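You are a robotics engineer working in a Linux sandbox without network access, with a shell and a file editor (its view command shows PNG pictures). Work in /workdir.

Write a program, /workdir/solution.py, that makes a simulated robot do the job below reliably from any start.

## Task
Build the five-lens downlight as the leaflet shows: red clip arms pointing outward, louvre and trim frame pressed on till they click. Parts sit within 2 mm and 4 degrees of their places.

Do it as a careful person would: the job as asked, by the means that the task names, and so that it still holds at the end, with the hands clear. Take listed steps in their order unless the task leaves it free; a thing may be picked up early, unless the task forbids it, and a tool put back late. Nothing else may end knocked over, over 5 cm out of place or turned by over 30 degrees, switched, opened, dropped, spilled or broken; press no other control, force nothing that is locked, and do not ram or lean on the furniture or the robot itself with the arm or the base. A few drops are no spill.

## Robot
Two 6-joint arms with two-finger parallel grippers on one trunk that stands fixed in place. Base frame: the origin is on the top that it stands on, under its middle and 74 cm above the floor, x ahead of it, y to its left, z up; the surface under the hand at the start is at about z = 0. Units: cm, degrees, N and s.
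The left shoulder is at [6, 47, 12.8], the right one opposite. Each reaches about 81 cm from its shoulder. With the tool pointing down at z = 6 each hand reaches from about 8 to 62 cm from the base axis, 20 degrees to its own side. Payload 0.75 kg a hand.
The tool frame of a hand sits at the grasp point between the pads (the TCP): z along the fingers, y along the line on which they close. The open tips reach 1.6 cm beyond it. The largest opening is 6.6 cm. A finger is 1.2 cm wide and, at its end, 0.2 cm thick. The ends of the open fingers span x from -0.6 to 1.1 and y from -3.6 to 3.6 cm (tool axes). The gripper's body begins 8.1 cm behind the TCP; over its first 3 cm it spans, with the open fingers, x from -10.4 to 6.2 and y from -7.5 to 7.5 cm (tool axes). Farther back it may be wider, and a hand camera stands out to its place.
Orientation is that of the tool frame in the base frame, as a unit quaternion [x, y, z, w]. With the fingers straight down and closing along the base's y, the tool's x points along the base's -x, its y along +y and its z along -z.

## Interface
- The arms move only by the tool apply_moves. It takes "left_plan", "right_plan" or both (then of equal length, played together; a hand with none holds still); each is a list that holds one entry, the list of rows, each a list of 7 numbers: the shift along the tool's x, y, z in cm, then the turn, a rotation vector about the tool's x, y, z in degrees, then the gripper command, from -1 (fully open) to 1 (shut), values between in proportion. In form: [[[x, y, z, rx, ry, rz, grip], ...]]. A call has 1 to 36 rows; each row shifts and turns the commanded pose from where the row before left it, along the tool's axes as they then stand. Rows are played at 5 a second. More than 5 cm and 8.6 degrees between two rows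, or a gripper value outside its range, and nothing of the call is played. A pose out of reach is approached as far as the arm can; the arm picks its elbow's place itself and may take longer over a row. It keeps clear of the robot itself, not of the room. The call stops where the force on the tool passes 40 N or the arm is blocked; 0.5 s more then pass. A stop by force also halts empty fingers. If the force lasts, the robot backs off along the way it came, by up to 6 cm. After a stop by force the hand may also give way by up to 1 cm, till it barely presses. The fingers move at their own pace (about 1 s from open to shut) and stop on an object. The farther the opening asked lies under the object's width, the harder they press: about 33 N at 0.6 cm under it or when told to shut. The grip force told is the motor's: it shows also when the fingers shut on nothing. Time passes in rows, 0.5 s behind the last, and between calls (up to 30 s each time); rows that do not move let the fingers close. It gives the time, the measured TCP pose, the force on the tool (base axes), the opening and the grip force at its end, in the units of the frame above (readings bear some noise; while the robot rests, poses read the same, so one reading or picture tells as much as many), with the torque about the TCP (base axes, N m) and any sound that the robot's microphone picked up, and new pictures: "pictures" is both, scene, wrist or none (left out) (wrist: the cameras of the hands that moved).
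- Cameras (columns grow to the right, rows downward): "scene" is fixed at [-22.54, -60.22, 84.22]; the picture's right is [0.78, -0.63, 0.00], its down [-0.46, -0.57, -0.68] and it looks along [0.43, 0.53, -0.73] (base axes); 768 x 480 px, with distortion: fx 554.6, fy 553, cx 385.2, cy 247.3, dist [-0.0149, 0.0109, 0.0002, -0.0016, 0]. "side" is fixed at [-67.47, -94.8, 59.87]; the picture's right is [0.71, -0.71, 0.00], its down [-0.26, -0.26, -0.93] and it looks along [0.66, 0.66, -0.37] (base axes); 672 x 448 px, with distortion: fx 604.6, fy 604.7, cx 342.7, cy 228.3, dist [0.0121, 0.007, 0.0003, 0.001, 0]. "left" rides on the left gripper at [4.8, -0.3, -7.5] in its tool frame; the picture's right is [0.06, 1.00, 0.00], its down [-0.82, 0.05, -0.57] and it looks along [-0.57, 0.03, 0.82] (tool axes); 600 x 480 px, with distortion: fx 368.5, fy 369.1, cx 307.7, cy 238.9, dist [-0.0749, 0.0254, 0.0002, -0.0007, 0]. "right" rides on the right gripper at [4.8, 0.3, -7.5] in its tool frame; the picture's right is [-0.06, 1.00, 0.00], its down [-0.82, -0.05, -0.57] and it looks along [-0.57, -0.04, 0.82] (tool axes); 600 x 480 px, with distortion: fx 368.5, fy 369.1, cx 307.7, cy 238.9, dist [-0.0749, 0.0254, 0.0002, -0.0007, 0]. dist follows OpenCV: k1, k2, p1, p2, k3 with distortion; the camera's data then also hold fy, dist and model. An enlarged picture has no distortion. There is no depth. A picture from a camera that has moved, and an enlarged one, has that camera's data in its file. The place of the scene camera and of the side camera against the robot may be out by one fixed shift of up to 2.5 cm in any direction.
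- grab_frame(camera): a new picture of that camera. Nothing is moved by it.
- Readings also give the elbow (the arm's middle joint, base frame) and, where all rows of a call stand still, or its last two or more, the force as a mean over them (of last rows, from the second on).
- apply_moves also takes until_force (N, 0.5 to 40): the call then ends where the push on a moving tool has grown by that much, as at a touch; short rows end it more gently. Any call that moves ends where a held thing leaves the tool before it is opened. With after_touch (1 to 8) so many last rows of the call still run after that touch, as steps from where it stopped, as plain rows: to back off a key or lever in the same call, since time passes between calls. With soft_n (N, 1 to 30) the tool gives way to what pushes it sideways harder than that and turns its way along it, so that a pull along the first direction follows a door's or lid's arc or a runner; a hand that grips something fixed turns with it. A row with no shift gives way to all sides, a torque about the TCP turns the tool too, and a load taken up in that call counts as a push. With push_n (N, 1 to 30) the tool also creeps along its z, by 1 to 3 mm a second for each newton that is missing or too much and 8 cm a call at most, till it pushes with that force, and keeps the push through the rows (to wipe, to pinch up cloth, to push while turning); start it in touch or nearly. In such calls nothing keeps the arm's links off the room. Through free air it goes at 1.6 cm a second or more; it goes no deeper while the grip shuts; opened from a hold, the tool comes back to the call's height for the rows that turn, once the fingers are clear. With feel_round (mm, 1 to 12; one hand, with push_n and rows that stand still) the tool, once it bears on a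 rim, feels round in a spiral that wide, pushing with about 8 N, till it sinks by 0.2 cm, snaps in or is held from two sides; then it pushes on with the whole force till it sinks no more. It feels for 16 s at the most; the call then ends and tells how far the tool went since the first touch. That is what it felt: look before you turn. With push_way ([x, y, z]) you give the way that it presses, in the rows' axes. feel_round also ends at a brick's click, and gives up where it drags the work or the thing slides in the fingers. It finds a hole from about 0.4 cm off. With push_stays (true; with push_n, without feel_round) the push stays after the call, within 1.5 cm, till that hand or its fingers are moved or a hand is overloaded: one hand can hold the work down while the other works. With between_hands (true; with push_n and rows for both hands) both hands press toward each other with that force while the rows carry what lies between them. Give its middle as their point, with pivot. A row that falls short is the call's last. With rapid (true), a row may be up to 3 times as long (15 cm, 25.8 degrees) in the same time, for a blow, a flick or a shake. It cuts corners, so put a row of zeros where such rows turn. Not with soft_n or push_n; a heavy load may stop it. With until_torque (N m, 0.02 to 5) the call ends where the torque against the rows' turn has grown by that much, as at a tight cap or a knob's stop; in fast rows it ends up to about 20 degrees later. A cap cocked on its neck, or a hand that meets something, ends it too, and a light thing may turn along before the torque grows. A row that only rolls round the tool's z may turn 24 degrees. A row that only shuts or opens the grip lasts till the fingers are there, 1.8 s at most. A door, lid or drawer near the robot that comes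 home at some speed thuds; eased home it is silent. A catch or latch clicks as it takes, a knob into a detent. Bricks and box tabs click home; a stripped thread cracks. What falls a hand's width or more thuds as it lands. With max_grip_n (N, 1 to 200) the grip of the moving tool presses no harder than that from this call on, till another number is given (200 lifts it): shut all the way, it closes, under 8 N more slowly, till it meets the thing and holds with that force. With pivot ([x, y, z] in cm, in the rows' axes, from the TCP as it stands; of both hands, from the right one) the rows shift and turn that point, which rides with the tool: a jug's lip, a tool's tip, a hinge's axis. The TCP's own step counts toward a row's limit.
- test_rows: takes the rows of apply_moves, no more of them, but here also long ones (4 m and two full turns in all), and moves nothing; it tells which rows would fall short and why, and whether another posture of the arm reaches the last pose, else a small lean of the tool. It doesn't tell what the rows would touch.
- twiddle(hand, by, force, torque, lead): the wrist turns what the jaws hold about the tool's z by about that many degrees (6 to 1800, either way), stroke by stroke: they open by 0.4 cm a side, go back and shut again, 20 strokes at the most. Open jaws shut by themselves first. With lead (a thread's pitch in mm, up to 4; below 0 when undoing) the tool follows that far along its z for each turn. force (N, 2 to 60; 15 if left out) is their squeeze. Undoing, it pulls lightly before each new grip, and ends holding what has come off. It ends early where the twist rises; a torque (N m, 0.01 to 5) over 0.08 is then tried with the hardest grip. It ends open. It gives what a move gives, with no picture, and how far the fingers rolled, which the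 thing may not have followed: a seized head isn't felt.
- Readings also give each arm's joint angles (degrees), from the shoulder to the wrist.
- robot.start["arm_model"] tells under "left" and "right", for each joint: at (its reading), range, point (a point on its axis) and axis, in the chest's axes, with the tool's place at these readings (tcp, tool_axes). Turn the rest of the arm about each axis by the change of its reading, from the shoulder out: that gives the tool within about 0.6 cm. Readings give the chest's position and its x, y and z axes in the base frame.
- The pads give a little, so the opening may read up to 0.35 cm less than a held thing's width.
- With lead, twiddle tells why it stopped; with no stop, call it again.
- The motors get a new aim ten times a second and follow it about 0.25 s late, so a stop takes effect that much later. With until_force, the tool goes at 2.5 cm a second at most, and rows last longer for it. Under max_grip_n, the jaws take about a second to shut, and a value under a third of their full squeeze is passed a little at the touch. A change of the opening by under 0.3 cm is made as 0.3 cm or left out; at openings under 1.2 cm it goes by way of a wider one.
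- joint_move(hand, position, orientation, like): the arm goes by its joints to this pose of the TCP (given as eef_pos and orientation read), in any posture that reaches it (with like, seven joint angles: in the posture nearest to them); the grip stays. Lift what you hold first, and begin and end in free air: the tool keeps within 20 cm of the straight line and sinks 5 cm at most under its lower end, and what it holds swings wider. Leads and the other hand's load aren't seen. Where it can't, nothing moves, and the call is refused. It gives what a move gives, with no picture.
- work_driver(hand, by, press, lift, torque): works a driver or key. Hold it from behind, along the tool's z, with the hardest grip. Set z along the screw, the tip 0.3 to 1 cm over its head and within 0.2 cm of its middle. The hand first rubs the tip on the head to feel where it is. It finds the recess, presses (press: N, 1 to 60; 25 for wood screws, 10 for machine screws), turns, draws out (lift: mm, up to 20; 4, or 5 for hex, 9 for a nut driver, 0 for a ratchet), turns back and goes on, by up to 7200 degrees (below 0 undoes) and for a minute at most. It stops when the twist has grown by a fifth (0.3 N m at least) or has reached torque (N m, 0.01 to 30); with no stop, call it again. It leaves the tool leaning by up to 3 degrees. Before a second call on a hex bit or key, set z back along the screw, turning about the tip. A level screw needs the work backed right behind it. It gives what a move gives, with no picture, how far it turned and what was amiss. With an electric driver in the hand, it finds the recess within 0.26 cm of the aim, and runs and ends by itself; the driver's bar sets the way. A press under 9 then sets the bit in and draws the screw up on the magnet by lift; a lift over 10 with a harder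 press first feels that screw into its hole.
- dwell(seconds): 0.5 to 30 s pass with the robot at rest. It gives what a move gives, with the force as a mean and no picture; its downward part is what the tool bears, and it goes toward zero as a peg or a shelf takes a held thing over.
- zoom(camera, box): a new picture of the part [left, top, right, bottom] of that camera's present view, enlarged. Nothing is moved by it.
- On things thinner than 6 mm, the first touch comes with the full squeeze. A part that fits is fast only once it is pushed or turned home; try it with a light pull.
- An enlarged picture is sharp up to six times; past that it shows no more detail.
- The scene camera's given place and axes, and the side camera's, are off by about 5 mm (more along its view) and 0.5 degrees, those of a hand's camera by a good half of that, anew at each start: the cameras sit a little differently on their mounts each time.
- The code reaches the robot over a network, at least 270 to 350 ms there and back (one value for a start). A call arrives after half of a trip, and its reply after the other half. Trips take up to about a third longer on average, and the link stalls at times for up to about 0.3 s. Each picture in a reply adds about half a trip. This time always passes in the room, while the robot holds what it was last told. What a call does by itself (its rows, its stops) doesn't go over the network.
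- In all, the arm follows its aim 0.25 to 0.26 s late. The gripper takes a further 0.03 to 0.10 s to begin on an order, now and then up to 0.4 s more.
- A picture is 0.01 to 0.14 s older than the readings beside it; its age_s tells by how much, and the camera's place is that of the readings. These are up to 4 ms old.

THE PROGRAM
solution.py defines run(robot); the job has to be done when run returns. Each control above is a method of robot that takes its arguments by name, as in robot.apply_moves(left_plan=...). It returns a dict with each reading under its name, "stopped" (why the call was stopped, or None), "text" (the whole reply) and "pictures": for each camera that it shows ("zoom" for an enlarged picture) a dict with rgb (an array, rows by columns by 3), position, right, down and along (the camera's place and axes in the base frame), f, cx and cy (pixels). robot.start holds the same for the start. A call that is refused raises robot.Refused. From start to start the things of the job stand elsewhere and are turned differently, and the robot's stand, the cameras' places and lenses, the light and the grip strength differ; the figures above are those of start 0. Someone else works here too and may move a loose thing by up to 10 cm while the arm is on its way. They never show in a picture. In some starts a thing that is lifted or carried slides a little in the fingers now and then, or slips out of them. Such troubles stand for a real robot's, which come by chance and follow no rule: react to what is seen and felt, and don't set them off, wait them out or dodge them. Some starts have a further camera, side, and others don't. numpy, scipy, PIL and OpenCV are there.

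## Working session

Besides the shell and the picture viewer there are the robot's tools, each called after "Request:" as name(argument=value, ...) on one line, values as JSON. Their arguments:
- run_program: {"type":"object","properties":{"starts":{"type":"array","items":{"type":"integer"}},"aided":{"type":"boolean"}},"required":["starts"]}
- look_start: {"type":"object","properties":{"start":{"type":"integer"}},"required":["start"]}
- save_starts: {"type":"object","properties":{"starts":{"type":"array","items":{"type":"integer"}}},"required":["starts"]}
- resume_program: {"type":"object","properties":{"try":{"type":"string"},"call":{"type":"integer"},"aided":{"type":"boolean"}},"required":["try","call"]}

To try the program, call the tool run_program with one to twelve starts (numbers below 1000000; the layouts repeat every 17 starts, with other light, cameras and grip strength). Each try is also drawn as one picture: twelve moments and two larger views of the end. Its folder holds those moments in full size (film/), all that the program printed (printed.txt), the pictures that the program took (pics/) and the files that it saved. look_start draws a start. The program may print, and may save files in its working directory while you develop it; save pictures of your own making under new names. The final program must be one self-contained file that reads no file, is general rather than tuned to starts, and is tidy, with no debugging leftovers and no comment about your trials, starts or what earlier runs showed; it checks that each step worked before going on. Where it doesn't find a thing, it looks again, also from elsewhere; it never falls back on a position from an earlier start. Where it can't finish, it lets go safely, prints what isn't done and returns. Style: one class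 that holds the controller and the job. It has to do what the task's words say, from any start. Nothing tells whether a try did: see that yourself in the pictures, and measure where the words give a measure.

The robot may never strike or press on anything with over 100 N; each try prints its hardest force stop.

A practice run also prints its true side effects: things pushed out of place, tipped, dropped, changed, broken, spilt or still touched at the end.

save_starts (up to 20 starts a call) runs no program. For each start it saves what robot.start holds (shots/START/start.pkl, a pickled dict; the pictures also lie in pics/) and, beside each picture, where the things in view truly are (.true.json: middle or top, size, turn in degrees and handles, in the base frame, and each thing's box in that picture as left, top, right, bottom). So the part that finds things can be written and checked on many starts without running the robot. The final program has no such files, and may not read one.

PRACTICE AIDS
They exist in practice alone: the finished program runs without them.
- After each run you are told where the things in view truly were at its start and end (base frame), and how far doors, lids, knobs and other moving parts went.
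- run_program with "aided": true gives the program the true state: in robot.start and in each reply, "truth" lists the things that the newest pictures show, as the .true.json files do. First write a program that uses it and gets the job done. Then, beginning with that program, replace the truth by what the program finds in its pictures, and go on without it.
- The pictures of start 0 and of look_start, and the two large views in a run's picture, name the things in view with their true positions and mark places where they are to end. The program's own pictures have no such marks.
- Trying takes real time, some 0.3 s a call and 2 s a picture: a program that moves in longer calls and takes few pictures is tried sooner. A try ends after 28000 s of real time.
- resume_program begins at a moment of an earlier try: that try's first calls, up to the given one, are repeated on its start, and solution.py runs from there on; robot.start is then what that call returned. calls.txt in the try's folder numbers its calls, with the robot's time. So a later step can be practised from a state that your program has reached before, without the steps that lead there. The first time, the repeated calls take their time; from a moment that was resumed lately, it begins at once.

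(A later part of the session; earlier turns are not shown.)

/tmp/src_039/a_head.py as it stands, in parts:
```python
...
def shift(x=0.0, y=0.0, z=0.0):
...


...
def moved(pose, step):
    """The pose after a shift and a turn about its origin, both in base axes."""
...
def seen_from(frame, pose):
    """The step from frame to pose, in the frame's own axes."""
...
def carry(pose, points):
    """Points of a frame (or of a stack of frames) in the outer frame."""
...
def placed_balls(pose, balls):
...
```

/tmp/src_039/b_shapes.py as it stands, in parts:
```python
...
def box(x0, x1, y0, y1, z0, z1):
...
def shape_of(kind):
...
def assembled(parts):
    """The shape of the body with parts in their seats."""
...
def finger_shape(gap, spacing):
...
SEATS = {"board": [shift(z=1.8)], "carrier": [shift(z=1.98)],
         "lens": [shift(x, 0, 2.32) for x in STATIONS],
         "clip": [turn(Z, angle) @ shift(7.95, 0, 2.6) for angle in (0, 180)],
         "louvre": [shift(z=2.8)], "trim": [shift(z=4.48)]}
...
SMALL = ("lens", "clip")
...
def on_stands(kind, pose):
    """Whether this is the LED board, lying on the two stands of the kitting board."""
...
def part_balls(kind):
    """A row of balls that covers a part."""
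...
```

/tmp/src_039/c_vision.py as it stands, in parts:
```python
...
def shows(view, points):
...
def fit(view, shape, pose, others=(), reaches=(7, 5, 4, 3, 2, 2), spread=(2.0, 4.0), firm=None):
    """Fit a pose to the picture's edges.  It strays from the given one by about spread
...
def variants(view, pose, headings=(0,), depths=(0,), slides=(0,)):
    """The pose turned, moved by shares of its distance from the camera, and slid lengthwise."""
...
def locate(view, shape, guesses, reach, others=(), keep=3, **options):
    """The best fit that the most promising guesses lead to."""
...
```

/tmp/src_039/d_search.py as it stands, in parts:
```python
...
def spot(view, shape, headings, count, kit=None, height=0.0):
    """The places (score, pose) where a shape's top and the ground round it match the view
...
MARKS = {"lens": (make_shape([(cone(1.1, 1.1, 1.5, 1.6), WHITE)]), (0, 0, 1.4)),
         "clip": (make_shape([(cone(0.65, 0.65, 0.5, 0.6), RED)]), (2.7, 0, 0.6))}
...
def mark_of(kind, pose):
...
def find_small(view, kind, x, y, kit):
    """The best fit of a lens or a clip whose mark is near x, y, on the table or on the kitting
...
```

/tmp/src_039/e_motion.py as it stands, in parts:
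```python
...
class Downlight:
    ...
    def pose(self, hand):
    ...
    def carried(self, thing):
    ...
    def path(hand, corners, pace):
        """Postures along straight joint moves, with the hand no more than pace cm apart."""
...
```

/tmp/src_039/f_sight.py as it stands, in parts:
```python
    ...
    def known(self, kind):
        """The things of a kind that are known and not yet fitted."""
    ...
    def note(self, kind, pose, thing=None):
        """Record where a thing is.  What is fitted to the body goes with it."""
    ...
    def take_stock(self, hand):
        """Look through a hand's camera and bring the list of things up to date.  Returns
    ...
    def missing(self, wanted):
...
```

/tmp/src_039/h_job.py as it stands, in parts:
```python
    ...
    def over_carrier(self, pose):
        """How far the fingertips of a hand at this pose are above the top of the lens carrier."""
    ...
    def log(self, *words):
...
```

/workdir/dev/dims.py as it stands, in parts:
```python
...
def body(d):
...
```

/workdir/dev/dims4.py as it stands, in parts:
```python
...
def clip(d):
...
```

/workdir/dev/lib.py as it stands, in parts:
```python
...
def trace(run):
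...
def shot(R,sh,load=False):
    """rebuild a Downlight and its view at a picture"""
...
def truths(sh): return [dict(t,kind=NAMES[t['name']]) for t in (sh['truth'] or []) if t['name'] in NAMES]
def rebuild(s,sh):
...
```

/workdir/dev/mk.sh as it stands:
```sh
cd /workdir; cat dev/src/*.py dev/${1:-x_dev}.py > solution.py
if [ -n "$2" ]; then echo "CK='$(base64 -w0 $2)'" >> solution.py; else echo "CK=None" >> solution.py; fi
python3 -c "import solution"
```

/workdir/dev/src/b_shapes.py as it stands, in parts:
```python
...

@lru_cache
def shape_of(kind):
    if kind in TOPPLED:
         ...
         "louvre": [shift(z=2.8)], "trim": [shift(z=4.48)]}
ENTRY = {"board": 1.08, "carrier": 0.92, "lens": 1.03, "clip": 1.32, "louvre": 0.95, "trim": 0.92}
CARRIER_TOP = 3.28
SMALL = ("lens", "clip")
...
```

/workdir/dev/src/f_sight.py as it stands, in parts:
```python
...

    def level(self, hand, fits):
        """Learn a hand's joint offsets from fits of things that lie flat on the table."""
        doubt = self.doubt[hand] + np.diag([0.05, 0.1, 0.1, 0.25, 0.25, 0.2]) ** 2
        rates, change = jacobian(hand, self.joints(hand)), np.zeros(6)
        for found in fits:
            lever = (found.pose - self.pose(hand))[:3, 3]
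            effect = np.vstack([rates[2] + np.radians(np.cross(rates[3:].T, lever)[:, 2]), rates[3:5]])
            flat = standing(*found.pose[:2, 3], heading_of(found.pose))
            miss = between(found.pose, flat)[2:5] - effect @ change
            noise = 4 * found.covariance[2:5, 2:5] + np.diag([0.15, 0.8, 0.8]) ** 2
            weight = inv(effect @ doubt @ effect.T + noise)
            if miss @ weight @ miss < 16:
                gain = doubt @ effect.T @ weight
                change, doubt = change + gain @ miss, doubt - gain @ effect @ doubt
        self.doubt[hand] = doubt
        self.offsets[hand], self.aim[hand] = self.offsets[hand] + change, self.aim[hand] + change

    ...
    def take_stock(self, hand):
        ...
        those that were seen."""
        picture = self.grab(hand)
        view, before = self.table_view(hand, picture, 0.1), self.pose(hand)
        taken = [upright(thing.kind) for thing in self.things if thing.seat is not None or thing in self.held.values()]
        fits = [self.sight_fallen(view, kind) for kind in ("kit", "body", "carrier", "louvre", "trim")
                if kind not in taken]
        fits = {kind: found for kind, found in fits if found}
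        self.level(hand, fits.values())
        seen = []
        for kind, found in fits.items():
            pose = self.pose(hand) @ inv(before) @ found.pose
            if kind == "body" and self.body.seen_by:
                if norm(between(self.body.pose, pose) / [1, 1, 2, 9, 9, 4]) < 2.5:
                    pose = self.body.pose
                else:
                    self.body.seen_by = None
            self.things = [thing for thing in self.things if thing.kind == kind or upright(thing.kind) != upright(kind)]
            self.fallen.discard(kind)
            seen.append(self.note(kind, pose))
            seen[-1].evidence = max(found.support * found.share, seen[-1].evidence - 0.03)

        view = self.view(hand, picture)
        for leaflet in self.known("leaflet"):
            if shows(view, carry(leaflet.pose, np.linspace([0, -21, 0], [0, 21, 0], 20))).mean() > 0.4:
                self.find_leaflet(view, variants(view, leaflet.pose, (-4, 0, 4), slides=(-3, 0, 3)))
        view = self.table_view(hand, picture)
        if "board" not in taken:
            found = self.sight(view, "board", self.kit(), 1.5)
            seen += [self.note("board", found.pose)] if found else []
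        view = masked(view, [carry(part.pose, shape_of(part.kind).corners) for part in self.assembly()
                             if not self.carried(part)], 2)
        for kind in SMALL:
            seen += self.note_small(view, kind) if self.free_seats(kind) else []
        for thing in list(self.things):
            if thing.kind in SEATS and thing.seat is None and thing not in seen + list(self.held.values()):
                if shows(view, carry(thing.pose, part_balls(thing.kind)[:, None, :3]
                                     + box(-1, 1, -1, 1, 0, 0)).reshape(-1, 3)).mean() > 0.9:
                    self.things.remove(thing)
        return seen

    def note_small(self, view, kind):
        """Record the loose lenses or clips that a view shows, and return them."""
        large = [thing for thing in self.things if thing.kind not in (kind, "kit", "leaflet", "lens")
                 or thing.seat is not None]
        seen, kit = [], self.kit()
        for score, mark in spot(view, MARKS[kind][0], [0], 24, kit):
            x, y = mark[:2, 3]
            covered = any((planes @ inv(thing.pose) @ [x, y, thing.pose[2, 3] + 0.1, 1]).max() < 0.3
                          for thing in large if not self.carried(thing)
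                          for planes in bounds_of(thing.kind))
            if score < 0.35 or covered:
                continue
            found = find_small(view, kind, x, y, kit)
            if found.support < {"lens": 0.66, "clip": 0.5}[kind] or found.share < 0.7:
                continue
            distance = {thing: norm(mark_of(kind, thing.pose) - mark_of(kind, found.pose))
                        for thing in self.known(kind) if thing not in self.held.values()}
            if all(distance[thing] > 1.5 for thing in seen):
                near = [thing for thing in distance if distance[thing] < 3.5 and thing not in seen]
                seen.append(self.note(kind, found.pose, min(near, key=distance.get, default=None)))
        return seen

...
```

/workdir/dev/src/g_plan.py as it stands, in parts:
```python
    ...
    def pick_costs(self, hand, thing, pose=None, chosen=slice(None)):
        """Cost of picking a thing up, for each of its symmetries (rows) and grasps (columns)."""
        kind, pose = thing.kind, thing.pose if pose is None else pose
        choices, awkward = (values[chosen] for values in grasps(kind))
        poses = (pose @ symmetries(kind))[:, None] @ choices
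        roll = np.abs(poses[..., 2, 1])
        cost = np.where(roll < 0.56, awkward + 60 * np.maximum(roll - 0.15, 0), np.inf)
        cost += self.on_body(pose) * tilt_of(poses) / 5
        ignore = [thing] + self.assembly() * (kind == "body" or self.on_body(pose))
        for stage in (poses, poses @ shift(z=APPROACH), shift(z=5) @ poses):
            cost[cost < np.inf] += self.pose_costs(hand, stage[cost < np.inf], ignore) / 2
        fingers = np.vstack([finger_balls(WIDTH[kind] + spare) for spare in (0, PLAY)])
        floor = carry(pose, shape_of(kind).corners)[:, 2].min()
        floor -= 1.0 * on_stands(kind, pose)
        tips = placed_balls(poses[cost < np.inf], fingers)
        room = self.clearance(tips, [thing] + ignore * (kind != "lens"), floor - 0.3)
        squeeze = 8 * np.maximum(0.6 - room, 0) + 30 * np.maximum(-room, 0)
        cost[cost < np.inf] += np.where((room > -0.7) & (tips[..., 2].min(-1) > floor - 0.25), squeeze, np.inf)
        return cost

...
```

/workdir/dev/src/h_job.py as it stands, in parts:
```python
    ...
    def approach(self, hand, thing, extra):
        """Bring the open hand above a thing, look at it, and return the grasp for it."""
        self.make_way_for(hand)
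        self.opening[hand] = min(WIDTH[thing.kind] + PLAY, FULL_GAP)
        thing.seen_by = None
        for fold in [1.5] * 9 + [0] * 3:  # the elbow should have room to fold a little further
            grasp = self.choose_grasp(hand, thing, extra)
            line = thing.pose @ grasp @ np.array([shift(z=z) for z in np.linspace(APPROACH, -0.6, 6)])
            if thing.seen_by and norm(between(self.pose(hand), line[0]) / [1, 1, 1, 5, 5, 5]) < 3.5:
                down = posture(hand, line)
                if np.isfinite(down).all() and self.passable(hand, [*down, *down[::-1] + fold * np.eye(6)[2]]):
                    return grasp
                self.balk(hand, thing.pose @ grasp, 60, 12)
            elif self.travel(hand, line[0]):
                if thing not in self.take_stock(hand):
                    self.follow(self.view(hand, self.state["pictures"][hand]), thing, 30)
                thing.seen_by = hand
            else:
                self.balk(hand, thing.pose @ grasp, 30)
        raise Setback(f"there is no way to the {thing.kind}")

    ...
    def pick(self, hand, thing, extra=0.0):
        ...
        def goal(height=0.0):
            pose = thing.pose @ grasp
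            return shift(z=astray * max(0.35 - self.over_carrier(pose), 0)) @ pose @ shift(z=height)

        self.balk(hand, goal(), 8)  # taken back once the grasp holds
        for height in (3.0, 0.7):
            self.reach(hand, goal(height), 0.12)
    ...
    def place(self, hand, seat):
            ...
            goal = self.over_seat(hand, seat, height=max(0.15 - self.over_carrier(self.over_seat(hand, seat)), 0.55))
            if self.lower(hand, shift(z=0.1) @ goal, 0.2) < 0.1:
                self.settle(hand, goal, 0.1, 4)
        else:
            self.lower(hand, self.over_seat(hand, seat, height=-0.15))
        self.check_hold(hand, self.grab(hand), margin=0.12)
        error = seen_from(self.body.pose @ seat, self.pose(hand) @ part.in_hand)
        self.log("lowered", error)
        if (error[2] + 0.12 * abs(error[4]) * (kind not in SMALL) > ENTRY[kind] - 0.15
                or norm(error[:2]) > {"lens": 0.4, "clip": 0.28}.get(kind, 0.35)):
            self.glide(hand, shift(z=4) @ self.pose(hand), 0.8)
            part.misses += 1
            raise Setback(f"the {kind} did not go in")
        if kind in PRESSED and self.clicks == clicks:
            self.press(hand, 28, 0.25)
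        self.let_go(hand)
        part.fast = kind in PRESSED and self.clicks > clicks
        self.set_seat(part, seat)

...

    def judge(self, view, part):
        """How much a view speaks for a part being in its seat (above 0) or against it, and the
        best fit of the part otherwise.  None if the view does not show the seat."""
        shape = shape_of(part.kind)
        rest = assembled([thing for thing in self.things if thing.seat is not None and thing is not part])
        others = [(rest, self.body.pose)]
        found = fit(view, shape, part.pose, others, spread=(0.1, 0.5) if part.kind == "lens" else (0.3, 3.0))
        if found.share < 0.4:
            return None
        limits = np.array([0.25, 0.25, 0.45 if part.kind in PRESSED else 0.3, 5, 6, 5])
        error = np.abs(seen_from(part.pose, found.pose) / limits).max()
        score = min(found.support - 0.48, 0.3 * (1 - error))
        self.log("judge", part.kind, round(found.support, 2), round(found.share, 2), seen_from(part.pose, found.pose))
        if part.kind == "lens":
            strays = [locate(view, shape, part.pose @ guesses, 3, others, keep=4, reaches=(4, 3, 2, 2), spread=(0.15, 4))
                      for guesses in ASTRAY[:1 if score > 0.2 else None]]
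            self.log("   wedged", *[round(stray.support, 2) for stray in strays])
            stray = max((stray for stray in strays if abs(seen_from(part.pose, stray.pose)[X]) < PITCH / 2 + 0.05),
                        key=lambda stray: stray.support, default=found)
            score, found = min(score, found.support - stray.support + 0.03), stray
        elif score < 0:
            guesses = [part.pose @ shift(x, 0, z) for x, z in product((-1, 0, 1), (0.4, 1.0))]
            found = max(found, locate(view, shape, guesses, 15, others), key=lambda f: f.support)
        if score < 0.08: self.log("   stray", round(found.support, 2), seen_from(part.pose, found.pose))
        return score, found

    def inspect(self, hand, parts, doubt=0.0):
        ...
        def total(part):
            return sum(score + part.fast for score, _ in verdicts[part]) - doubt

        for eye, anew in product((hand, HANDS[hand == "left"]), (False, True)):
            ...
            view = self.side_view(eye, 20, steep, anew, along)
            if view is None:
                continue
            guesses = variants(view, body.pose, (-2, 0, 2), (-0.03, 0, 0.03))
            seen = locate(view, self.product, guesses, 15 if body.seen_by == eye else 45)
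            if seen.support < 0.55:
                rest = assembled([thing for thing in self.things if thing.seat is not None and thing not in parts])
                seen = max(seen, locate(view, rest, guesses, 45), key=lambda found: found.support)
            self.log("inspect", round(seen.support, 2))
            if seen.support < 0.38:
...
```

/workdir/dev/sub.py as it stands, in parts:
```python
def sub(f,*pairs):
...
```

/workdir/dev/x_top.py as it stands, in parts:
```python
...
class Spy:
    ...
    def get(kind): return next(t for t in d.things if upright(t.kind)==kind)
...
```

```bash
cd /workdir; cat > dev/t_judge.py <<'E'
exec(open('/workdir/dev/lib.py').read())
import re
for run in sorted(glob.glob('runs/%s_*'%sys.argv[1])):
    R,S,C=trace(run[5:]);J={}
    for l in open(R+'/log.txt'):
        m=re.match(r'(\d+) \S+ judge (board|carrier|louvre|trim)',l)
        if m: J[int(m[1])]=m[2]
    for sh in S:
        if sh['n'] not in J: continue
        k=J[sh['n']];d,v,p=shot(R,sh)
        seated=[t for t in d.things if t.seat is not None];part=[t for t in seated if t.kind==k]
        if not part: continue
        part=part[0];prod=assembled(seated);rest=assembled([t for t in seated if t is not part]);shape=shape_of(k)
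        seen=locate(v,prod,variants(v,d.body.pose,(-2,0,2),(-.03,0,.03)),15)
        f=fit(v,shape,seen.pose@part.seat,[(rest,seen.pose)],spread=(.3,3.))
        b=fit(v,rest,seen.pose,[(shape,f.pose)],spread=(.5,3.))
        b2=locate(v,rest,variants(v,d.body.pose,(-2,0,2),(-.03,0,.03)),15,[(shape,f.pose)])
        T={t['kind']:t for t in truths(sh)};tr=(round(T[k]['centre'][2]-T['body']['centre'][2],1),T[k]['tilt']) if k in T and 'body' in T else None
        print(run[5:],sh['n'],k,tr,'%.2f %.2f %.2f %.2f'%(seen.support,f.support,b.support,b2.support),seen_from(seen.pose@part.seat,f.pose).round(2),seen_from(b.pose@part.seat,f.pose).round(2),flush=True)
E
(python3 dev/t_judge.py 039 > /tmp/a.txt & python3 dev/t_judge.py 037 > /tmp/b.txt; wait); cat /tmp/a.txt /tmp/b.txt | sort -k3,3 -s | cut -c1-190
```

```text
039_start100 121 board (0.6, 0) 0.83 0.89 0.83 0.83 [-0.01  0.02  0.05 -0.39  0.53 -0.18] [-0.03  0.02  0.05 -0.38  0.28 -0.1 ]
039_start101 179 board (0.6, 0) 0.74 0.88 0.81 0.81 [-0.07  0.01  0.03  0.32 -0.02 -0.16] [-0.09  0.01  0.03  0.33 -0.34 -0.27]
039_start102 130 board (0.6, 0) 0.72 0.88 0.78 0.78 [ 0.06 -0.08 -0.01  0.26 -0.62 -0.32] [ 0.08 -0.08 -0.01  0.25 -0.39 -0.23]
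039_start103 125 board (0.6, 0) 0.77 0.75 0.81 0.81 [ 0.02  0.07  0.04 -0.29 -0.39 -0.16] [ 0.02  0.07  0.04 -0.31 -0.33 -0.19]
039_start105 116 board (0.6, 0) 0.78 0.88 0.82 0.82 [-0.02  0.07  0.04 -0.46  0.29 -0.03] [-0.03  0.07  0.04 -0.49  0.16  0.01]
039_start83 91 board (0.6, 0) 0.79 0.87 0.84 0.84 [-0.04  0.01  0.06 -0.39  0.42 -0.32] [-0.08  0.01  0.05 -0.37 -0.15 -0.13]
039_start85 120 board (0.6, 0) 0.79 0.86 0.84 0.84 [ 0.03  0.1   0.05 -0.47 -0.05 -0.07] [ 0.02  0.1   0.05 -0.49 -0.13 -0.04]
039_start95 212 board (0.6, 0) 0.82 0.90 0.83 0.83 [-0.    0.04  0.04 -0.46 -0.05 -0.11] [-0.    0.04  0.04 -0.51 -0.08 -0.1 ]
039_start96 93 board (0.6, 0) 0.76 0.88 0.80 0.80 [-0.02 -0.01  0.01 -0.37  0.38 -0.42] [-0.06 -0.01  0.01 -0.33 -0.17 -0.23]
039_start97 175 board (0.6, 0) 0.79 0.88 0.84 0.84 [ 0.04  0.1   0.04 -0.47 -0.26  0.09] [ 0.04  0.1   0.04 -0.48 -0.27  0.08]
039_start98 121 board (0.6, 0) 0.73 0.87 0.81 0.81 [ 0.08  0.09  0.01 -0.47 -0.13  0.02] [ 0.08  0.09  0.01 -0.48 -0.09  0.01]
039_start99 128 board (0.6, 0) 0.77 0.87 0.85 0.85 [-0.06 -0.04  0.04  0.12  0.01  0.05] [-0.08 -0.04  0.04  0.13 -0.22  0.12]
037_start82 143 board (0.6, 0) 0.81 0.89 0.83 0.83 [-0.02  0.02  0.04 -0.39  0.65 -0.2 ] [-0.05  0.02  0.03 -0.38  0.12 -0.04]
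037_start83 89 board (0.6, 0) 0.78 0.86 0.83 0.83 [-0.06  0.08  0.06 -0.47  0.19 -0.09] [-0.06  0.08  0.06 -0.48  0.1  -0.06]
037_start84 164 board (0.6, 0) 0.79 0.89 0.79 0.79 [ 0.02 -0.02  0.03  0.44 -0.45 -0.08] [ 0.05 -0.02  0.03  0.43  0.07  0.1 ]
037_start85 123 board (0.6, 0) 0.77 0.89 0.83 0.83 [-0.04  0.    0.06  0.45  0.67 -0.04] [-0.09  0.01  0.06  0.42 -0.05 -0.27]
037_start86 126 board (0.6, 0) 0.79 0.78 0.82 0.82 [-0.01 -0.03  0.03  0.38 -0.04  0.07] [-0.02 -0.03  0.03  0.42 -0.11  0.1 ]
037_start88 117 board (0.6, 0) 0.79 0.87 0.84 0.84 [-0.08  0.05  0.05 -0.5  -0.12  0.07] [-0.09  0.05  0.05 -0.49 -0.26  0.12]
037_start89 153 board (0.6, 0) 0.77 0.88 0.83 0.83 [ 0.01 -0.1   0.03  0.47 -0.03  0.08] [ 0.01 -0.1   0.03  0.49 -0.02  0.09]
037_start90 127 board (0.6, 0) 0.77 0.88 0.81 0.81 [ 0.04  0.01  0.02 -0.44 -0.38  0.12] [ 0.08  0.01  0.02 -0.5   0.33 -0.12]
037_start91 163 board (0.6, 0) 0.74 0.87 0.80 0.80 [ 0.08  0.07 -0.   -0.4   0.07  0.03] [ 0.09  0.07 -0.   -0.44  0.16 -0.01]
037_start92 110 board (0.6, 0) 0.77 0.88 0.82 0.83 [-0.04 -0.08  0.04  0.88  0.02  0.03] [-0.05 -0.08  0.04  0.85 -0.15  0.09]
037_start93 111 board (0.6, 0) 0.77 0.88 0.81 0.81 [-0.05  0.08  0.01 -0.46  0.14 -0.17] [-0.06  0.08  0.01 -0.47 -0.07 -0.1 ]
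037_start94 150 board (0.3, 0) 0.68 0.00 0.81 0.81 [-0. -0.  0.  0. -0.  0.] [-0.   -0.   -0.    0.   -0.01  0.  ]
037_start94 153 board (0.3, 0) 0.65 0.00 0.81 0.81 [-0.04  0.03  0.01 -0.02  0.05 -0.32] [-0.04  0.03  0.01 -0.    0.07 -0.33]
037_start94 232 board (0.6, 0) 0.73 0.89 0.80 0.80 [-0.08 -0.06  0.01  0.4  -0.06 -0.07] [-0.08 -0.06  0.01  0.4  -0.2  -0.11]
039_start100 177 carrier (1.3, 0) 0.73 0.82 0.87 0.87 [-0.    0.03 -0.01  1.18  0.08 -0.01] [-0.01  0.05 -0.04  0.29 -0.05  0.05]
039_start101 275 carrier (1.3, 0) 0.74 0.83 0.76 0.76 [ 0.01  0.02 -0.01  0.48 -0.49 -0.16] [ 0.04  0.03 -0.02  0.07 -0.03  0.01]
039_start102 431 carrier (1.7, 3) 0.53 0.88 0.60 0.88 [ 0.   -0.02  0.   -0.65 -0.06  0.03] [-0.01  0.02  0.42  0.02 -1.45 -0.95]
039_start103 176 carrier (1.3, 0) 0.74 0.82 0.88 0.88 [-0.01  0.03 -0.01  1.02  0.57 -0.16] [-0.03  0.05 -0.03  0.15  0.27 -0.11]
039_start105 161 carrier (1.3, 0) 0.82 0.83 0.89 0.90 [-0.    0.01 -0.01  0.29  0.08 -0.05] [ 0.    0.02 -0.02 -0.14  0.2  -0.08]
039_start83 144 carrier (1.7, 3) 0.48 0.88 0.82 0.82 [ 0.08  0.05  0.12  0.3  -3.87  1.15] [ 0.25  0.05  0.38  0.09 -3.53  0.03]
039_start83 147 carrier (1.7, 3) 0.60 0.85 0.58 0.80 [-0.   -0.01 -0.   -0.28  0.1  -0.07] [-0.07  0.05  0.38  0.33 -2.19 -0.25]
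039_start85 410 carrier (1.3, 0) 0.79 0.82 0.83 0.83 [-0.   -0.01 -0.02 -0.02  0.27 -0.1 ] [-0.03 -0.02 -0.02  0.26 -0.13  0.02]
039_start95 271 carrier (1.3, 0) 0.79 0.82 0.86 0.85 [-0.01 -0.   -0.01 -0.05  0.54  0.11] [-0.05  0.   -0.03  0.08 -0.05 -0.12]
039_start96 201 carrier (1.3, 0) 0.75 0.80 0.85 0.85 [-0.01  0.   -0.02  0.06  0.43 -0.35] [-0.04  0.   -0.04 -0.11 -0.16 -0.25]
039_start97 234 carrier (1.3, 0) 0.81 0.86 0.93 0.92 [-0.01 -0.03 -0.   -0.86  0.54  0.23] [-0.05 -0.04 -0.02 -0.27 -0.11  0.09]
039_start98 174 carrier (1.3, 0) 0.81 0.84 0.91 0.91 [-0.01 -0.01 -0.01 -0.44  0.47  0.16] [-0.04 -0.01 -0.03 -0.2  -0.01 -0.01]
039_start99 217 carrier (1.3, 0) 0.76 0.84 0.89 0.89 [ 0.01 -0.01 -0.02 -0.59 -0.51 -0.14] [ 0.04 -0.03 -0.03  0.24 -0.07 -0.03]
037_start82 183 carrier (-0.7, 0) 0.42 0.19 0.78 0.78 [-0.01 -0.09 -0.11 -5.43 -0.8  -0.43] [-0.03 -0.08 -0.11 -5.93 -1.05 -0.53]
037_start82 186 carrier (-0.7, 0) 0.41 0.21 0.85 0.85 [ 0.02  0.12 -0.05 -2.47  2.02  0.45] [ 0.03  0.12 -0.04 -2.54  2.29  0.52]
037_start82 249 carrier (1.3, 0) 0.75 0.84 0.89 0.89 [-0.01 -0.03  0.   -1.08  0.57  0.18] [-0.03 -0.05 -0.02 -0.14  0.22  0.1 ]
037_start83 148 carrier (1.3, 0) 0.79 0.82 0.81 0.81 [ 0.01 -0.   -0.01 -0.18 -0.26 -0.05] [ 0.04 -0.01 -0.01 -0.09  0.28  0.14]
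037_start84 249 carrier (1.3, 0) 0.76 0.83 0.88 0.88 [ 0.01  0.02 -0.    0.71 -0.34  0.05] [ 0.03  0.04 -0.02 -0.16 -0.02 -0.08]
037_start85 145 carrier (-0.7, 0) 0.47 0.24 0.77 0.77 [-0.09 -0.07 -0.08  3.   -2.29  0.19] [-0.1  -0.07 -0.08  2.89 -2.37  0.23]
037_start85 148 carrier (-0.7, 0) 0.45 0.26 0.82 0.82 [-0.07 -0.1  -0.12  2.74 -2.2  -0.05] [-0.07 -0.1  -0.12  2.65 -2.23 -0.05]
037_start86 182 carrier (1.3, 0) 0.78 0.83 0.82 0.82 [-0.01 -0.01 -0.01 -0.3   0.44 -0.38] [-0.03 -0.01 -0.01 -0.26  0.02 -0.33]
037_start88 165 carrier (1.3, 0) 0.79 0.81 0.85 0.86 [-0.01 -0.03 -0.01 -1.06  0.52 -0.4 ] [-0.03 -0.03 -0.01 -1.04  0.2  -0.36]
037_start89 206 carrier (1.3, 0) 0.81 0.86 0.91 0.91 [-0.    0.02 -0.    0.52  0.06 -0.1 ] [-0.    0.03 -0.01 -0.12 -0.01 -0.15]
037_start90 207 carrier (1.3, 0) 0.77 0.83 0.84 0.84 [ 0.01  0.02 -0.01  0.53 -0.36 -0.13] [ 0.04  0.04 -0.01 -0.05  0.28  0.04]
037_start91 259 carrier (1.3, 0) 0.75 0.88 0.85 0.85 [-0.01 -0.07 -0.   -2.35  0.39 -0.15] [-0.03 -0.09 -0.   -1.7  -0.01 -0.03]
037_start92 201 carrier (1.3, 0) 0.83 0.82 0.87 0.87 [-0.01  0.01  0.    0.46  0.44  0.16] [-0.03  0.02 -0.    0.36  0.14  0.06]
037_start93 193 carrier (1.3, 0) 0.74 0.82 0.90 0.90 [-0.01  0.02 -0.01  0.66  0.69 -0.22] [-0.04  0.04 -0.02 -0.06  0.18 -0.09]
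037_start94 282 carrier (1.3, 0) 0.77 0.85 0.89 0.89 [ 0.01  0.03 -0.02  1.   -0.51  0.11] [ 0.05  0.04 -0.03  0.2   0.04 -0.08]
039_start100 928 louvre (2.7, 0) 0.77 0.80 0.75 0.74 [-0.    0.    0.01  0.41  0.08  0.07] [-0.   -0.    0.02  0.6   0.06  0.1 ]
039_start101 781 louvre (2.7, 0) 0.77 0.79 0.73 0.74 [ 0.    0.    0.01 -0.12 -0.03 -0.  ] [-0.02  0.01  0.03 -0.2  -0.17  0.03]
039_start102 1136 louvre (2.7, 0) 0.73 0.84 0.73 0.73 [ 0.01  0.01  0.01  0.19 -0.33  0.23] [ 0.01 -0.01  0.07  1.09  0.04  0.4 ]
039_start103 689 louvre (2.7, 0) 0.72 0.80 0.69 0.70 [-0.   -0.    0.   -0.06  0.18 -0.14] [-0.08 -0.    0.04  0.07 -0.63 -0.09]
039_start105 692 louvre (2.7, 0) 0.76 0.83 0.72 0.73 [-0.    0.    0.01  0.02  0.14 -0.12] [-0.02  0.    0.03  0.13 -0.11 -0.18]
039_start83 694 louvre (2.7, 0) 0.78 0.85 0.72 0.73 [ 0.   -0.   -0.    0.01 -0.17  0.12] [ 0.04 -0.    0.03  0.21  0.41  0.11]
039_start85 947 louvre (2.7, 0) 0.77 0.85 0.72 0.71 [-0.   -0.01  0.   -0.37 -0.02  0.05] [-0.01 -0.    0.01 -0.64 -0.07  0.11]
039_start95 719 louvre (2.7, 0) 0.64 0.84 0.74 0.74 [-0.01 -0.01 -0.    0.17  0.31 -0.62] [-0.02 -0.01  0.03  0.34 -0.03 -0.85]
039_start97 713 louvre (2.7, 0) 0.78 0.84 0.74 0.74 [-0.   -0.    0.01  0.02  0.01 -0.04] [ 0.08 -0.01  0.03  0.06  0.76  0.13]
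039_start98 649 louvre (2.7, 0) 0.80 0.87 0.76 0.76 [ 0.    0.    0.    0.06 -0.04  0.12] [ 0.06  0.01  0.02 -0.01  0.64  0.02]
039_start99 824 louvre (2.7, 0) 0.79 0.86 0.75 0.75 [ 0.    0.    0.    0.09 -0.18 -0.13] [ 0.08 -0.01  0.04  0.2   0.62  0.05]
037_start82 909 louvre (2.7, 0) 0.77 0.84 0.73 0.73 [-0.   -0.    0.   -0.1  -0.11  0.14] [ 0.04 -0.    0.02 -0.03  0.33  0.13]
037_start83 649 louvre (-0.1, 0) 0.45 0.29 0.69 0.69 [-0.03  0.02  0.01  2.25  1.65  0.51] [-0.22  0.14  0.1  -1.28 -0.6  -0.28]
037_start83 652 louvre (-0.1, 0) 0.46 0.36 0.66 0.66 [ 0.08  0.02 -0.04  0.87  0.91  0.3 ] [ 0.22 -0.09  0.37  0.74  4.2   1.06]
037_start83 742 louvre (2.7, 0) 0.77 0.85 0.72 0.73 [ 0.    0.    0.    0.01 -0.23 -0.17] [ 0.02  0.01  0.03 -0.33  0.08 -0.26]
037_start84 794 louvre (2.7, 0) 0.71 0.78 0.70 0.70 [ 0.    0.    0.    0.13 -0.2   0.13] [0.08 0.   0.04 0.52 0.62 0.1 ]
037_start86 738 louvre (2.7, 0) 0.76 0.82 0.71 0.72 [-0.    0.    0.    0.14  0.23 -0.13] [-0.01  0.    0.05  0.46 -0.12 -0.18]
037_start88 525 louvre (-0.1, 0) 0.44 0.37 0.56 0.64 [-0.02 -0.04  0.17  2.17  0.91  0.31] [ 0.11 -0.03  0.17  2.06  2.37  0.74]
037_start88 528 louvre (-0.1, 0) 0.46 0.38 0.64 0.71 [-0.02  0.01  0.05  2.62 -0.17 -0.08] [-0.11 -0.06  0.26  2.86 -1.45 -0.39]
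037_start88 693 louvre (2.7, 0) 0.79 0.82 0.78 0.78 [ 0.    0.01  0.01  0.05 -0.04  0.04] [-0.    0.01  0.03  0.01 -0.07  0.07]
037_start89 697 louvre (2.7, 0) 0.82 0.88 0.76 0.76 [-0.    0.    0.01 -0.05  0.02 -0.01] [-0.01  0.01  0.03 -0.13 -0.08  0.02]
037_start90 787 louvre (2.7, 0) 0.77 0.87 0.75 0.75 [ 0.    0.   -0.    0.18 -0.19  0.19] [0.08 0.01 0.03 0.33 0.78 0.01]
037_start91 718 louvre (2.7, 0) 0.81 0.87 0.75 0.75 [-0.    0.01  0.01  0.09  0.13 -0.1 ] [-0.02  0.01  0.05  0.14 -0.18 -0.07]
037_start92 682 louvre (2.7, 0) 0.79 0.84 0.75 0.75 [-0.   -0.01  0.01 -0.07  0.1   0.04] [-0.   -0.01  0.05 -0.06  0.06  0.04]
037_start93 823 louvre (2.7, 0) 0.77 0.83 0.73 0.73 [-0.   -0.    0.   -0.05  0.11 -0.1 ] [-0.08 -0.    0.02 -0.   -0.68  0.05]
037_start94 706 louvre (2.7, 0) 0.81 0.86 0.73 0.74 [ 0.    0.    0.01 -0.09  0.05 -0.03] [-0.06  0.01  0.04 -0.21 -0.49  0.11]
039_start100 952 trim (-0.8, 0) 0.55 0.37 0.73 0.73 [0.01 0.01 0.   3.16 0.47 0.19] [0.01 0.01 0.01 3.24 0.45 0.18]
039_start100 955 trim (-0.8, 0) 0.46 0.38 0.67 0.68 [-0.04  0.03  0.    1.65 -0.73 -0.23] [-0.04 -0.01  0.06  3.8  -1.16 -0.39]
039_start100 1013 trim (3.7, 0) 0.11 0.13 0.11 0.21 [-0.01 -0.05 -0.06 -0.83 -0.75 -0.12] [-0.02 -0.06 -0.26  0.05 -1.84 -0.28]
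039_start101 836 trim (3.7, 0) 0.55 0.61 0.56 0.70 [ 0.01  0.01  0.01  0.11  0.12 -0.06] [ 0.01  0.07  0.14 -0.39  0.19 -0.04]
039_start102 1198 trim (3.8, 0) 0.51 0.69 0.72 0.72 [-0.   -0.03 -0.04 -0.59 -0.39  0.2 ] [ 0.06  0.01  0.28  0.16  0.75 -0.08]
039_start102 1233 trim (3.7, 0) 0.51 0.56 0.59 0.59 [0.   0.01 0.01 0.   0.   0.24] [ 0.   -0.08  0.13  0.79  0.03  0.25]
039_start103 743 trim (3.8, 0) 0.55 0.72 0.68 0.68 [ 0.05 -0.01 -0.01  0.2   0.92 -0.46] [ 0.01  0.01  0.26  0.65 -0.02 -0.39]
039_start103 779 trim (3.7, 0) 0.59 0.68 0.66 0.66 [ 0.02  0.    0.    0.07  0.3  -0.21] [ 0.    0.05  0.14 -0.22  0.01 -0.42]
039_start105 788 trim (3.8, 0) 0.44 0.57 0.67 0.67 [-0.09  0.02 -0.01 -0.   -1.54 -0.02] [-0.01  0.01  0.25  0.78 -0.01 -0.28]
039_start105 819 trim (3.7, 0) 0.52 0.58 0.57 0.69 [-0.    0.01  0.01  0.07 -0.02 -0.08] [ 0.    0.08  0.13 -0.53 -0.03 -0.26]
039_start83 751 trim (3.7, 0) 0.63 0.69 0.67 0.68 [-0.    0.    0.01  0.02 -0.04  0.04] [ 0.    0.06  0.12 -0.38  0.01  0.23]
039_start85 1007 trim (3.8, 0) 0.46 0.63 0.73 0.73 [ 0.08 -0.01 -0.04 -0.79  1.4  -0.15] [ 0.04 -0.    0.25  0.11  0.08  0.21]
039_start85 1035 trim (3.7, 0) 0.60 0.64 0.63 0.73 [ 0.   -0.01  0.01 -0.09 -0.04  0.  ] [-0.01 -0.02  0.13 -0.33 -0.05 -0.03]
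039_start95 807 trim (3.7, 0) 0.48 0.57 0.58 0.63 [ 0.01  0.03  0.03 -0.25  0.17 -0.92] [ 0.01  0.07  0.12 -0.47  0.11 -1.  ]
039_start97 811 trim (3.7, 0) 0.59 0.65 0.62 0.68 [ 0.01  0.01  0.01  0.07  0.13 -0.07] [ 0.01  0.07  0.12 -0.43  0.1  -0.15]
039_start98 707 trim (3.8, 0) 0.45 0.60 0.73 0.73 [ 0.02 -0.01 -0.   -0.44  0.29 -0.05] [ 0.04 -0.01  0.24  0.29  0.05  0.17]
039_start98 740 trim (3.7, 0) 0.58 0.67 0.64 0.64 [ 0.01  0.    0.   -0.03  0.19  0.13] [ 0.01 -0.06  0.13  0.32  0.22  0.38]
039_start99 882 trim (3.7, 0) 0.62 0.70 0.69 0.08 [-0.03  0.03  0.04 -1.16 -0.73  0.52] [-0.04  0.1   0.16 -1.57 -0.91  0.46]
037_start82 964 trim (3.7, 0) 0.59 0.66 0.64 0.65 [-0.    0.    0.    0.02 -0.1   0.09] [ 0.01  0.06  0.13 -0.38  0.13  0.3 ]
037_start83 822 trim (3.7, 0) 0.61 0.68 0.66 0.66 [-0.01 -0.    0.01 -0.01 -0.17 -0.12] [-0.01 -0.07  0.13  0.49 -0.13 -0.29]
037_start84 854 trim (3.8, 0) 0.47 0.63 0.71 0.71 [-0.04  0.    0.01 -0.58 -0.7   0.38] [ 0.01 -0.02  0.25  0.44  0.08  0.35]
037_start84 889 trim (3.7, 0) 0.59 0.68 0.56 0.62 [-0.04  0.06 -0.13  0.21  0.83  0.35] [-0.06  0.04 -0.08  0.32  0.51  0.35]
037_start86 805 trim (3.8, 0) 0.55 0.70 0.70 0.70 [ 0.03  0.    0.   -0.19  0.57 -0.24] [ 0.03 -0.01  0.25  0.72 -0.05 -0.39]
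037_start86 841 trim (3.7, 0) 0.62 0.72 0.64 0.66 [ 0.01  0.    0.    0.04  0.14 -0.08] [ 0.01  0.05  0.13 -0.15  0.06 -0.41]
037_start88 788 trim (3.7, 0) 0.56 0.62 0.64 0.23 [-0.   -0.01  0.01 -0.07 -0.03 -0.03] [-0.01  0.01  0.12 -0.65  0.05 -0.07]
037_start89 756 trim (3.8, 0) 0.48 0.61 0.69 0.70 [ 0.03  0.   -0.    0.2   0.45 -0.1 ] [0.01 0.02 0.24 0.67 0.05 0.01]
037_start89 795 trim (3.7, 0) 0.63 0.68 0.64 0.71 [ 0.01  0.01  0.01  0.06  0.06 -0.02] [ 0.    0.06  0.12 -0.41 -0.01  0.  ]
037_start90 850 trim (3.8, 0) 0.47 0.64 0.71 0.71 [-0.   -0.   -0.   -0.12 -0.05  0.15] [ 0.04 -0.    0.25  0.71  0.04  0.58]
037_start90 882 trim (3.7, 0) 0.60 0.66 0.62 0.69 [ 0.    0.01  0.01  0.11 -0.03  0.07] [ 0.    0.06  0.12 -0.26  0.04  0.22]
037_start91 798 trim (3.8, 0) 0.53 0.69 0.75 0.75 [ 0.01 -0.01 -0.01 -0.38  0.16 -0.08] [-0.   -0.03  0.26  0.72  0.05 -0.26]
037_start91 833 trim (3.7, 0) 0.58 0.65 0.64 0.69 [-0.02 -0.    0.01 -0.09 -0.25 -0.12] [-0.01 -0.07  0.14  0.42 -0.12 -0.19]
037_start92 735 trim (3.7, 0) 0.60 0.66 0.62 0.62 [-0.   -0.    0.01 -0.07 -0.04 -0.03] [-0.01 -0.07  0.13  0.39 -0.07 -0.06]
037_start93 926 trim (4.5, 10) 0.36 0.74 0.46 0.78 [-0.11  0.04  0.06  1.68 -1.37  1.08] [-0.04 -0.26  0.04  9.58 -1.13 -1.52]
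037_start93 929 trim (4.5, 10) 0.53 0.69 0.33 0.79 [ 0.02  0.05  0.07  0.81  1.13 -0.91] [-0.02 -0.18 -0.09  4.23 -0.31 -2.14]
037_start93 1022 trim (3.8, 0) 0.54 0.65 0.66 0.70 [ 0.02  0.01  0.01  0.17  0.37 -0.2 ] [-0.01  0.07  0.25  0.1   0.07 -0.28]
037_start93 1058 trim (3.7, 0) 0.62 0.67 0.67 0.67 [ 0.01  0.    0.01  0.07  0.06 -0.02] [ 0.01  0.07  0.13 -0.42  0.12  0.  ]
037_start94 764 trim (3.8, 0) 0.42 0.62 0.74 0.74 [ 0.07 -0.01 -0.   -0.49  1.38 -0.35] [ 0.04 -0.03  0.26  0.49  0.1  -0.14]
037_start94 792 trim (3.7, 0) 0.56 0.61 0.62 0.69 [ 0.    0.    0.01  0.08  0.02 -0.03] [ 0.    0.02  0.13  0.22  0.   -0.08]
```

```bash
cd /workdir; for f in runs/0[23]*/log.txt; do awk -v f=$f '/== add/{k=$5} /fetch/{k=$4} /site \(/{k="body?"} /held thing left/{print f, $1, k}' $f; done; grep -h SETBACK runs/03[02379]_*/log.txt | cut -d' ' -f4- | sort | uniq -c | sort -rn
```

```text
runs/022_start11/log.txt 86 trim
runs/023_start11/log.txt 87 trim
runs/033_start77/log.txt 134 body?
runs/033_start81/log.txt 57 body?
runs/035_start77/log.txt 260 
runs/039_start100/log.txt 947 trim
     42 the lens is not where it was
     12 the board did not go in
     11 the clip is out of reach
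     10 there is no room to set the lens down
     10 the arm was stopped
      7 there is no way to the carrier
      7 the lens did not go in
      6 the clip did not go in
      6 the body was not found
      5 there is no room to build
      5 the fingers are blocked beside the carrier
      5 the body is not where it was
      3 there is no way to the lens
      3 the trim did not go in
      3 the clip is not where it was
      3 the carrier is not where it was
      3 the carrier did not go in
      3 the arm fell short
      2 there is no way to set the body down
      2 the trim is not where it was
      2 the louvre is not where it was
      2 the lens is not seen in the fingers
      1 there is no way to the body
      1 the louvre is out of reach
      1 the fingers missed the clip
      1 the clip is not seen in the fingers
      1 the clip cannot be gripped as planned
      1 the body cannot be seen
      1 the board is not where it was
      1 not everything sits right after fitting the trim
      1 not everything sits right after fitting the lens
```

```bash
cd /workdir; cat dev/sub.py; cat > /tmp/e.py <<'E'
import sys;sys.path.insert(0,'dev')
from sub import sub
sub('b_shapes','''@lru_cache
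def bounds_of''','''def floor_under(kind, pose):
    """How low the fingertips may go beside a part."""
    return carry(pose, shape_of(kind).corners)[:, 2].min() - 1.0 * on_stands(kind, pose)


@lru_cache
def bounds_of''',
'''ENTRY = {"board": 1.08, "carrier": 0.92, "lens": 1.03, "clip": 1.32, "louvre": 0.95, "trim": 0.92}
''','''# How high above its seat a part begins to go in, and how high and far aside it may be let go.
ENTRY = {"board": 1.08, "carrier": 0.92, "lens": 1.03, "clip": 1.32, "louvre": 0.95, "trim": 0.92}
RELEASE = {"board": (0.93, 0.35), "carrier": (0.4, 0.3), "lens": (0.88, 0.4), "clip": (1.17, 0.28),
           "louvre": (0.8, 0.35), "trim": (0.77, 0.35)}
''')
sub('g_plan','''        floor = carry(pose, shape_of(kind).corners)[:, 2].min()
        floor -= 1.0 * on_stands(kind, pose)
        tips = placed_balls(poses[cost < np.inf], fingers)
''','''        floor, tips = floor_under(kind, pose), placed_balls(poses[cost < np.inf], fingers)
''')
sub('h_job','[1.5] * 9 + [0] * 3','[1.5] * 15 + [0] * 5',
'''            pose = thing.pose @ grasp
            return shift(z=astray * max(0.35 - self.over_carrier(pose), 0)) @ pose @ shift(z=height)
''','''            pose = thing.pose @ grasp
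            floor = floor_under(kind, thing.pose) - 0.1
            lift = floor - carry(pose, finger_shape(self.opening[hand], 9).corners)[:, 2].min()
            return shift(z=max(lift, astray * (0.35 - self.over_carrier(pose)), 0)) @ pose @ shift(z=height)
''',
'''        if (error[2] + 0.12 * abs(error[4]) * (kind not in SMALL) > ENTRY[kind] - 0.15
                or norm(error[:2]) > {"lens": 0.4, "clip": 0.28}.get(kind, 0.35)):
''','''        highest, farthest = RELEASE[kind]
        if error[2] + 0.12 * abs(error[4]) * (kind not in SMALL) > highest or norm(error[:2]) > farthest:
''',
'''    def judge(self, view, part):''','''    def fit_body(self, view, parts, reach):
        """The best fit of the body while parts that should be in their seats may be askew or missing."""
        guesses = variants(view, self.body.pose, (-2, 0, 2), (-0.03, 0, 0.03))
        rest = assembled([thing for thing in self.things if thing.seat is not None and thing not in parts])
        fits = [locate(view, self.product, guesses, reach)]
        if parts[0].kind not in SMALL:  # a long part that is askew draws the fit of the whole along
            in_front = [(shape_of(part.kind), fits[0].pose @ part.seat) for part in parts]
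            fits.append(locate(view, rest, guesses + [fits[0].pose], reach, in_front))
        if max(found.support for found in fits) < 0.55:
            fits.append(locate(view, rest, guesses, 45))
        return max(fits, key=lambda found: found.support)

    def judge(self, view, part):''',
'''            guesses = variants(view, body.pose, (-2, 0, 2), (-0.03, 0, 0.03))
            seen = locate(view, self.product, guesses, 15 if body.seen_by == eye else 45)
            if seen.support < 0.55:
                rest = assembled([thing for thing in self.things if thing.seat is not None and thing not in parts])
                seen = max(seen, locate(view, rest, guesses, 45), key=lambda found: found.support)
''','''            seen = self.fit_body(view, parts, 15 if body.seen_by == eye else 45)
''')
sub('f_sight','''            seen.append(self.note(kind, pose))
            seen[-1].evidence = max(found.support * found.share, seen[-1].evidence - 0.03)
''','''            seen.append(self.note_fit(kind, pose, found))
''','''[self.note("board", found.pose)] if found''','''[self.note_fit("board", found.pose, found)] if found''',
'''    def level(self, hand, fits):''','''    def note_fit(self, kind, pose, found):
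        """Record where a long thing is, and how well the picture has matched it."""
        thing = self.note(kind, pose)
        thing.evidence = max(found.support * found.share, thing.evidence - 0.03)
        return thing

    def level(self, hand, fits):''',
'''        for thing in list(self.things):
            if thing.kind in SEATS and thing.seat is None and thing not in seen + list(self.held.values()):
                if shows(view, carry(thing.pose, part_balls(thing.kind)[:, None, :3]
                                     + box(-1, 1, -1, 1, 0, 0)).reshape(-1, 3)).mean() > 0.9:
                    self.things.remove(thing)
        return seen
''','''        self.things = [thing for thing in self.things if thing in seen or not self.gone(view, thing)]
        return seen

    def gone(self, view, thing):
        """Whether a view shows the place of a loose part that it has no fit for, and no sign of it."""
        if thing.kind not in SEATS or thing.seat is not None or self.carried(thing):
            return False
        place = carry(thing.pose, part_balls(thing.kind)[:, None, :3] + box(-1, 1, -1, 1, 0, 0))
        return shows(view, place).mean() > 0.9 and not (thing.kind in SMALL and any(
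            norm(mark - mark_of(thing.kind, thing.pose)) < 2.5 for mark in self.marks(view, thing.kind)))

    def marks(self, view, kind):
        """Places where a view may show the mark of a loose lens or clip."""
        large = [thing for thing in self.things if not self.carried(thing)
                 and (thing.kind not in (kind, "kit", "leaflet", "lens") or thing.seat is not None)]
        for score, mark in spot(view, MARKS[kind][0], [0], 24, self.kit()):
            x, y = mark[:2, 3]
            covered = any((planes @ inv(thing.pose) @ [x, y, thing.pose[2, 3] + 0.1, 1]).max() < 0.3
                          for thing in large for planes in bounds_of(thing.kind))
            if score > 0.35 and not covered:
                yield mark[:2, 3]
''',
'''        large = [thing for thing in self.things if thing.kind not in (kind, "kit", "leaflet", "lens")
                 or thing.seat is not None]
        seen, kit = [], self.kit()
        for score, mark in spot(view, MARKS[kind][0], [0], 24, kit):
            x, y = mark[:2, 3]
            covered = any((planes @ inv(thing.pose) @ [x, y, thing.pose[2, 3] + 0.1, 1]).max() < 0.3
                          for thing in large if not self.carried(thing)
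                          for planes in bounds_of(thing.kind))
            if score < 0.35 or covered:
                continue
            found = find_small(view, kind, x, y, kit)
''','''        seen = []
        for x, y in self.marks(view, kind):
            found = find_small(view, kind, x, y, self.kit())
''')
E
python3 /tmp/e.py; sh dev/mk.sh; cat > /tmp/q.py <<'E'
exec(open('dev/lib.py').read())
for run,ns in (('039_start102',(431,130,1136,1198)),('039_start83',(144,147)),('037_start93',(926,929)),('037_start83',(649,)),('037_start82',(183,))):
  R,S,C=trace(run)
  for sh in S:
    if sh['n'] in ns:
        _,v,p=shot(R,sh);d=rebuild(int(run[9:]),sh)
        seated=[t for t in d.things if t.seat is not None];part=max(seated,key=lambda t:list(SEATS).index(t.kind))
        f=d.fit_body(v,[part],15);d.note('body',f.pose);s,g=d.judge(v,part)
        print(run,sh['n'],part.kind,round(f.support,2),round(s,2),round(g.support,2),seen_from(part.pose,g.pose))
R,S,C=trace('039_start96');rng=np.random.default_rng(0)
sh=[s for s in S if s['n']==380][0]
for k in range(4):
    P=moved(sh['pose'],rng.normal(size=6)*[.1,.1,.2,.5,.5,.3])
    _,v,p=shot(R,sh)
    d=rebuild(96,sh);d.mount={sh['hand']:sh['mount']};d.pose=lambda h:P;d.gap=lambda h:sh['gap'];d.grab=lambda h:p;d.level=lambda *a:0
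    print([t.kind for t in d.take_stock(sh['hand'])],len(d.known('clip')))
E
python3 /tmp/q.py
```

```text
def sub(f,*pairs):
    p='/workdir/dev/src/'+f.removesuffix('.py')+'.py';s=open(p).read()
    for a,b in zip(pairs[::2],pairs[1::2]):
        assert s.count(a)==1,(f,a,s.count(a));s=s.replace(a,b)
    open(p,'w').write(s)
039_start102 130 board 0.78 0.2 0.88 [ 0.08 -0.08 -0.02  0.22 -0.35 -0.23]
039_start102 431 carrier 0.89 -0.21 0.87 [ 0.43  0.01  0.41  0.05 -3.28 -0.4 ]
039_start102 1136 louvre 0.73 0.24 0.84 [ 0.01 -0.01  0.07  1.08  0.03  0.41]
039_start102 1198 trim 0.73 0.13 0.7 [ 0.03 -0.02  0.25  1.16 -0.04  0.54]
039_start83 144 carrier 0.8 -0.09 0.87 [ 0.25  0.06  0.39  0.32 -3.62  0.07]
039_start83 147 carrier 0.81 -0.07 0.86 [ 0.28  0.05  0.37  0.44 -3.25 -0.03]
037_start93 926 trim 0.77 -0.22 0.7 [ 0.02  0.    0.95  8.98 -4.46 -0.49]
037_start93 929 trim 0.79 -0.25 0.68 [ 0.23 -0.17  0.64  6.1  -2.37 -1.9 ]
037_start83 649 louvre 0.68 -0.15 0.37 [-0.22  0.17  0.12  2.1   0.73  0.24]
037_start82 183 carrier 0.75 -0.29 0.27 [ 0.04 -0.1   0.43 -1.05  0.39  0.2 ]
['kit', 'body', 'lens', 'lens', 'clip'] 2
['kit', 'body', 'lens', 'lens'] 2
['kit', 'body', 'lens', 'lens', 'clip'] 2
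['kit', 'body', 'lens', 'lens', 'clip'] 2
```

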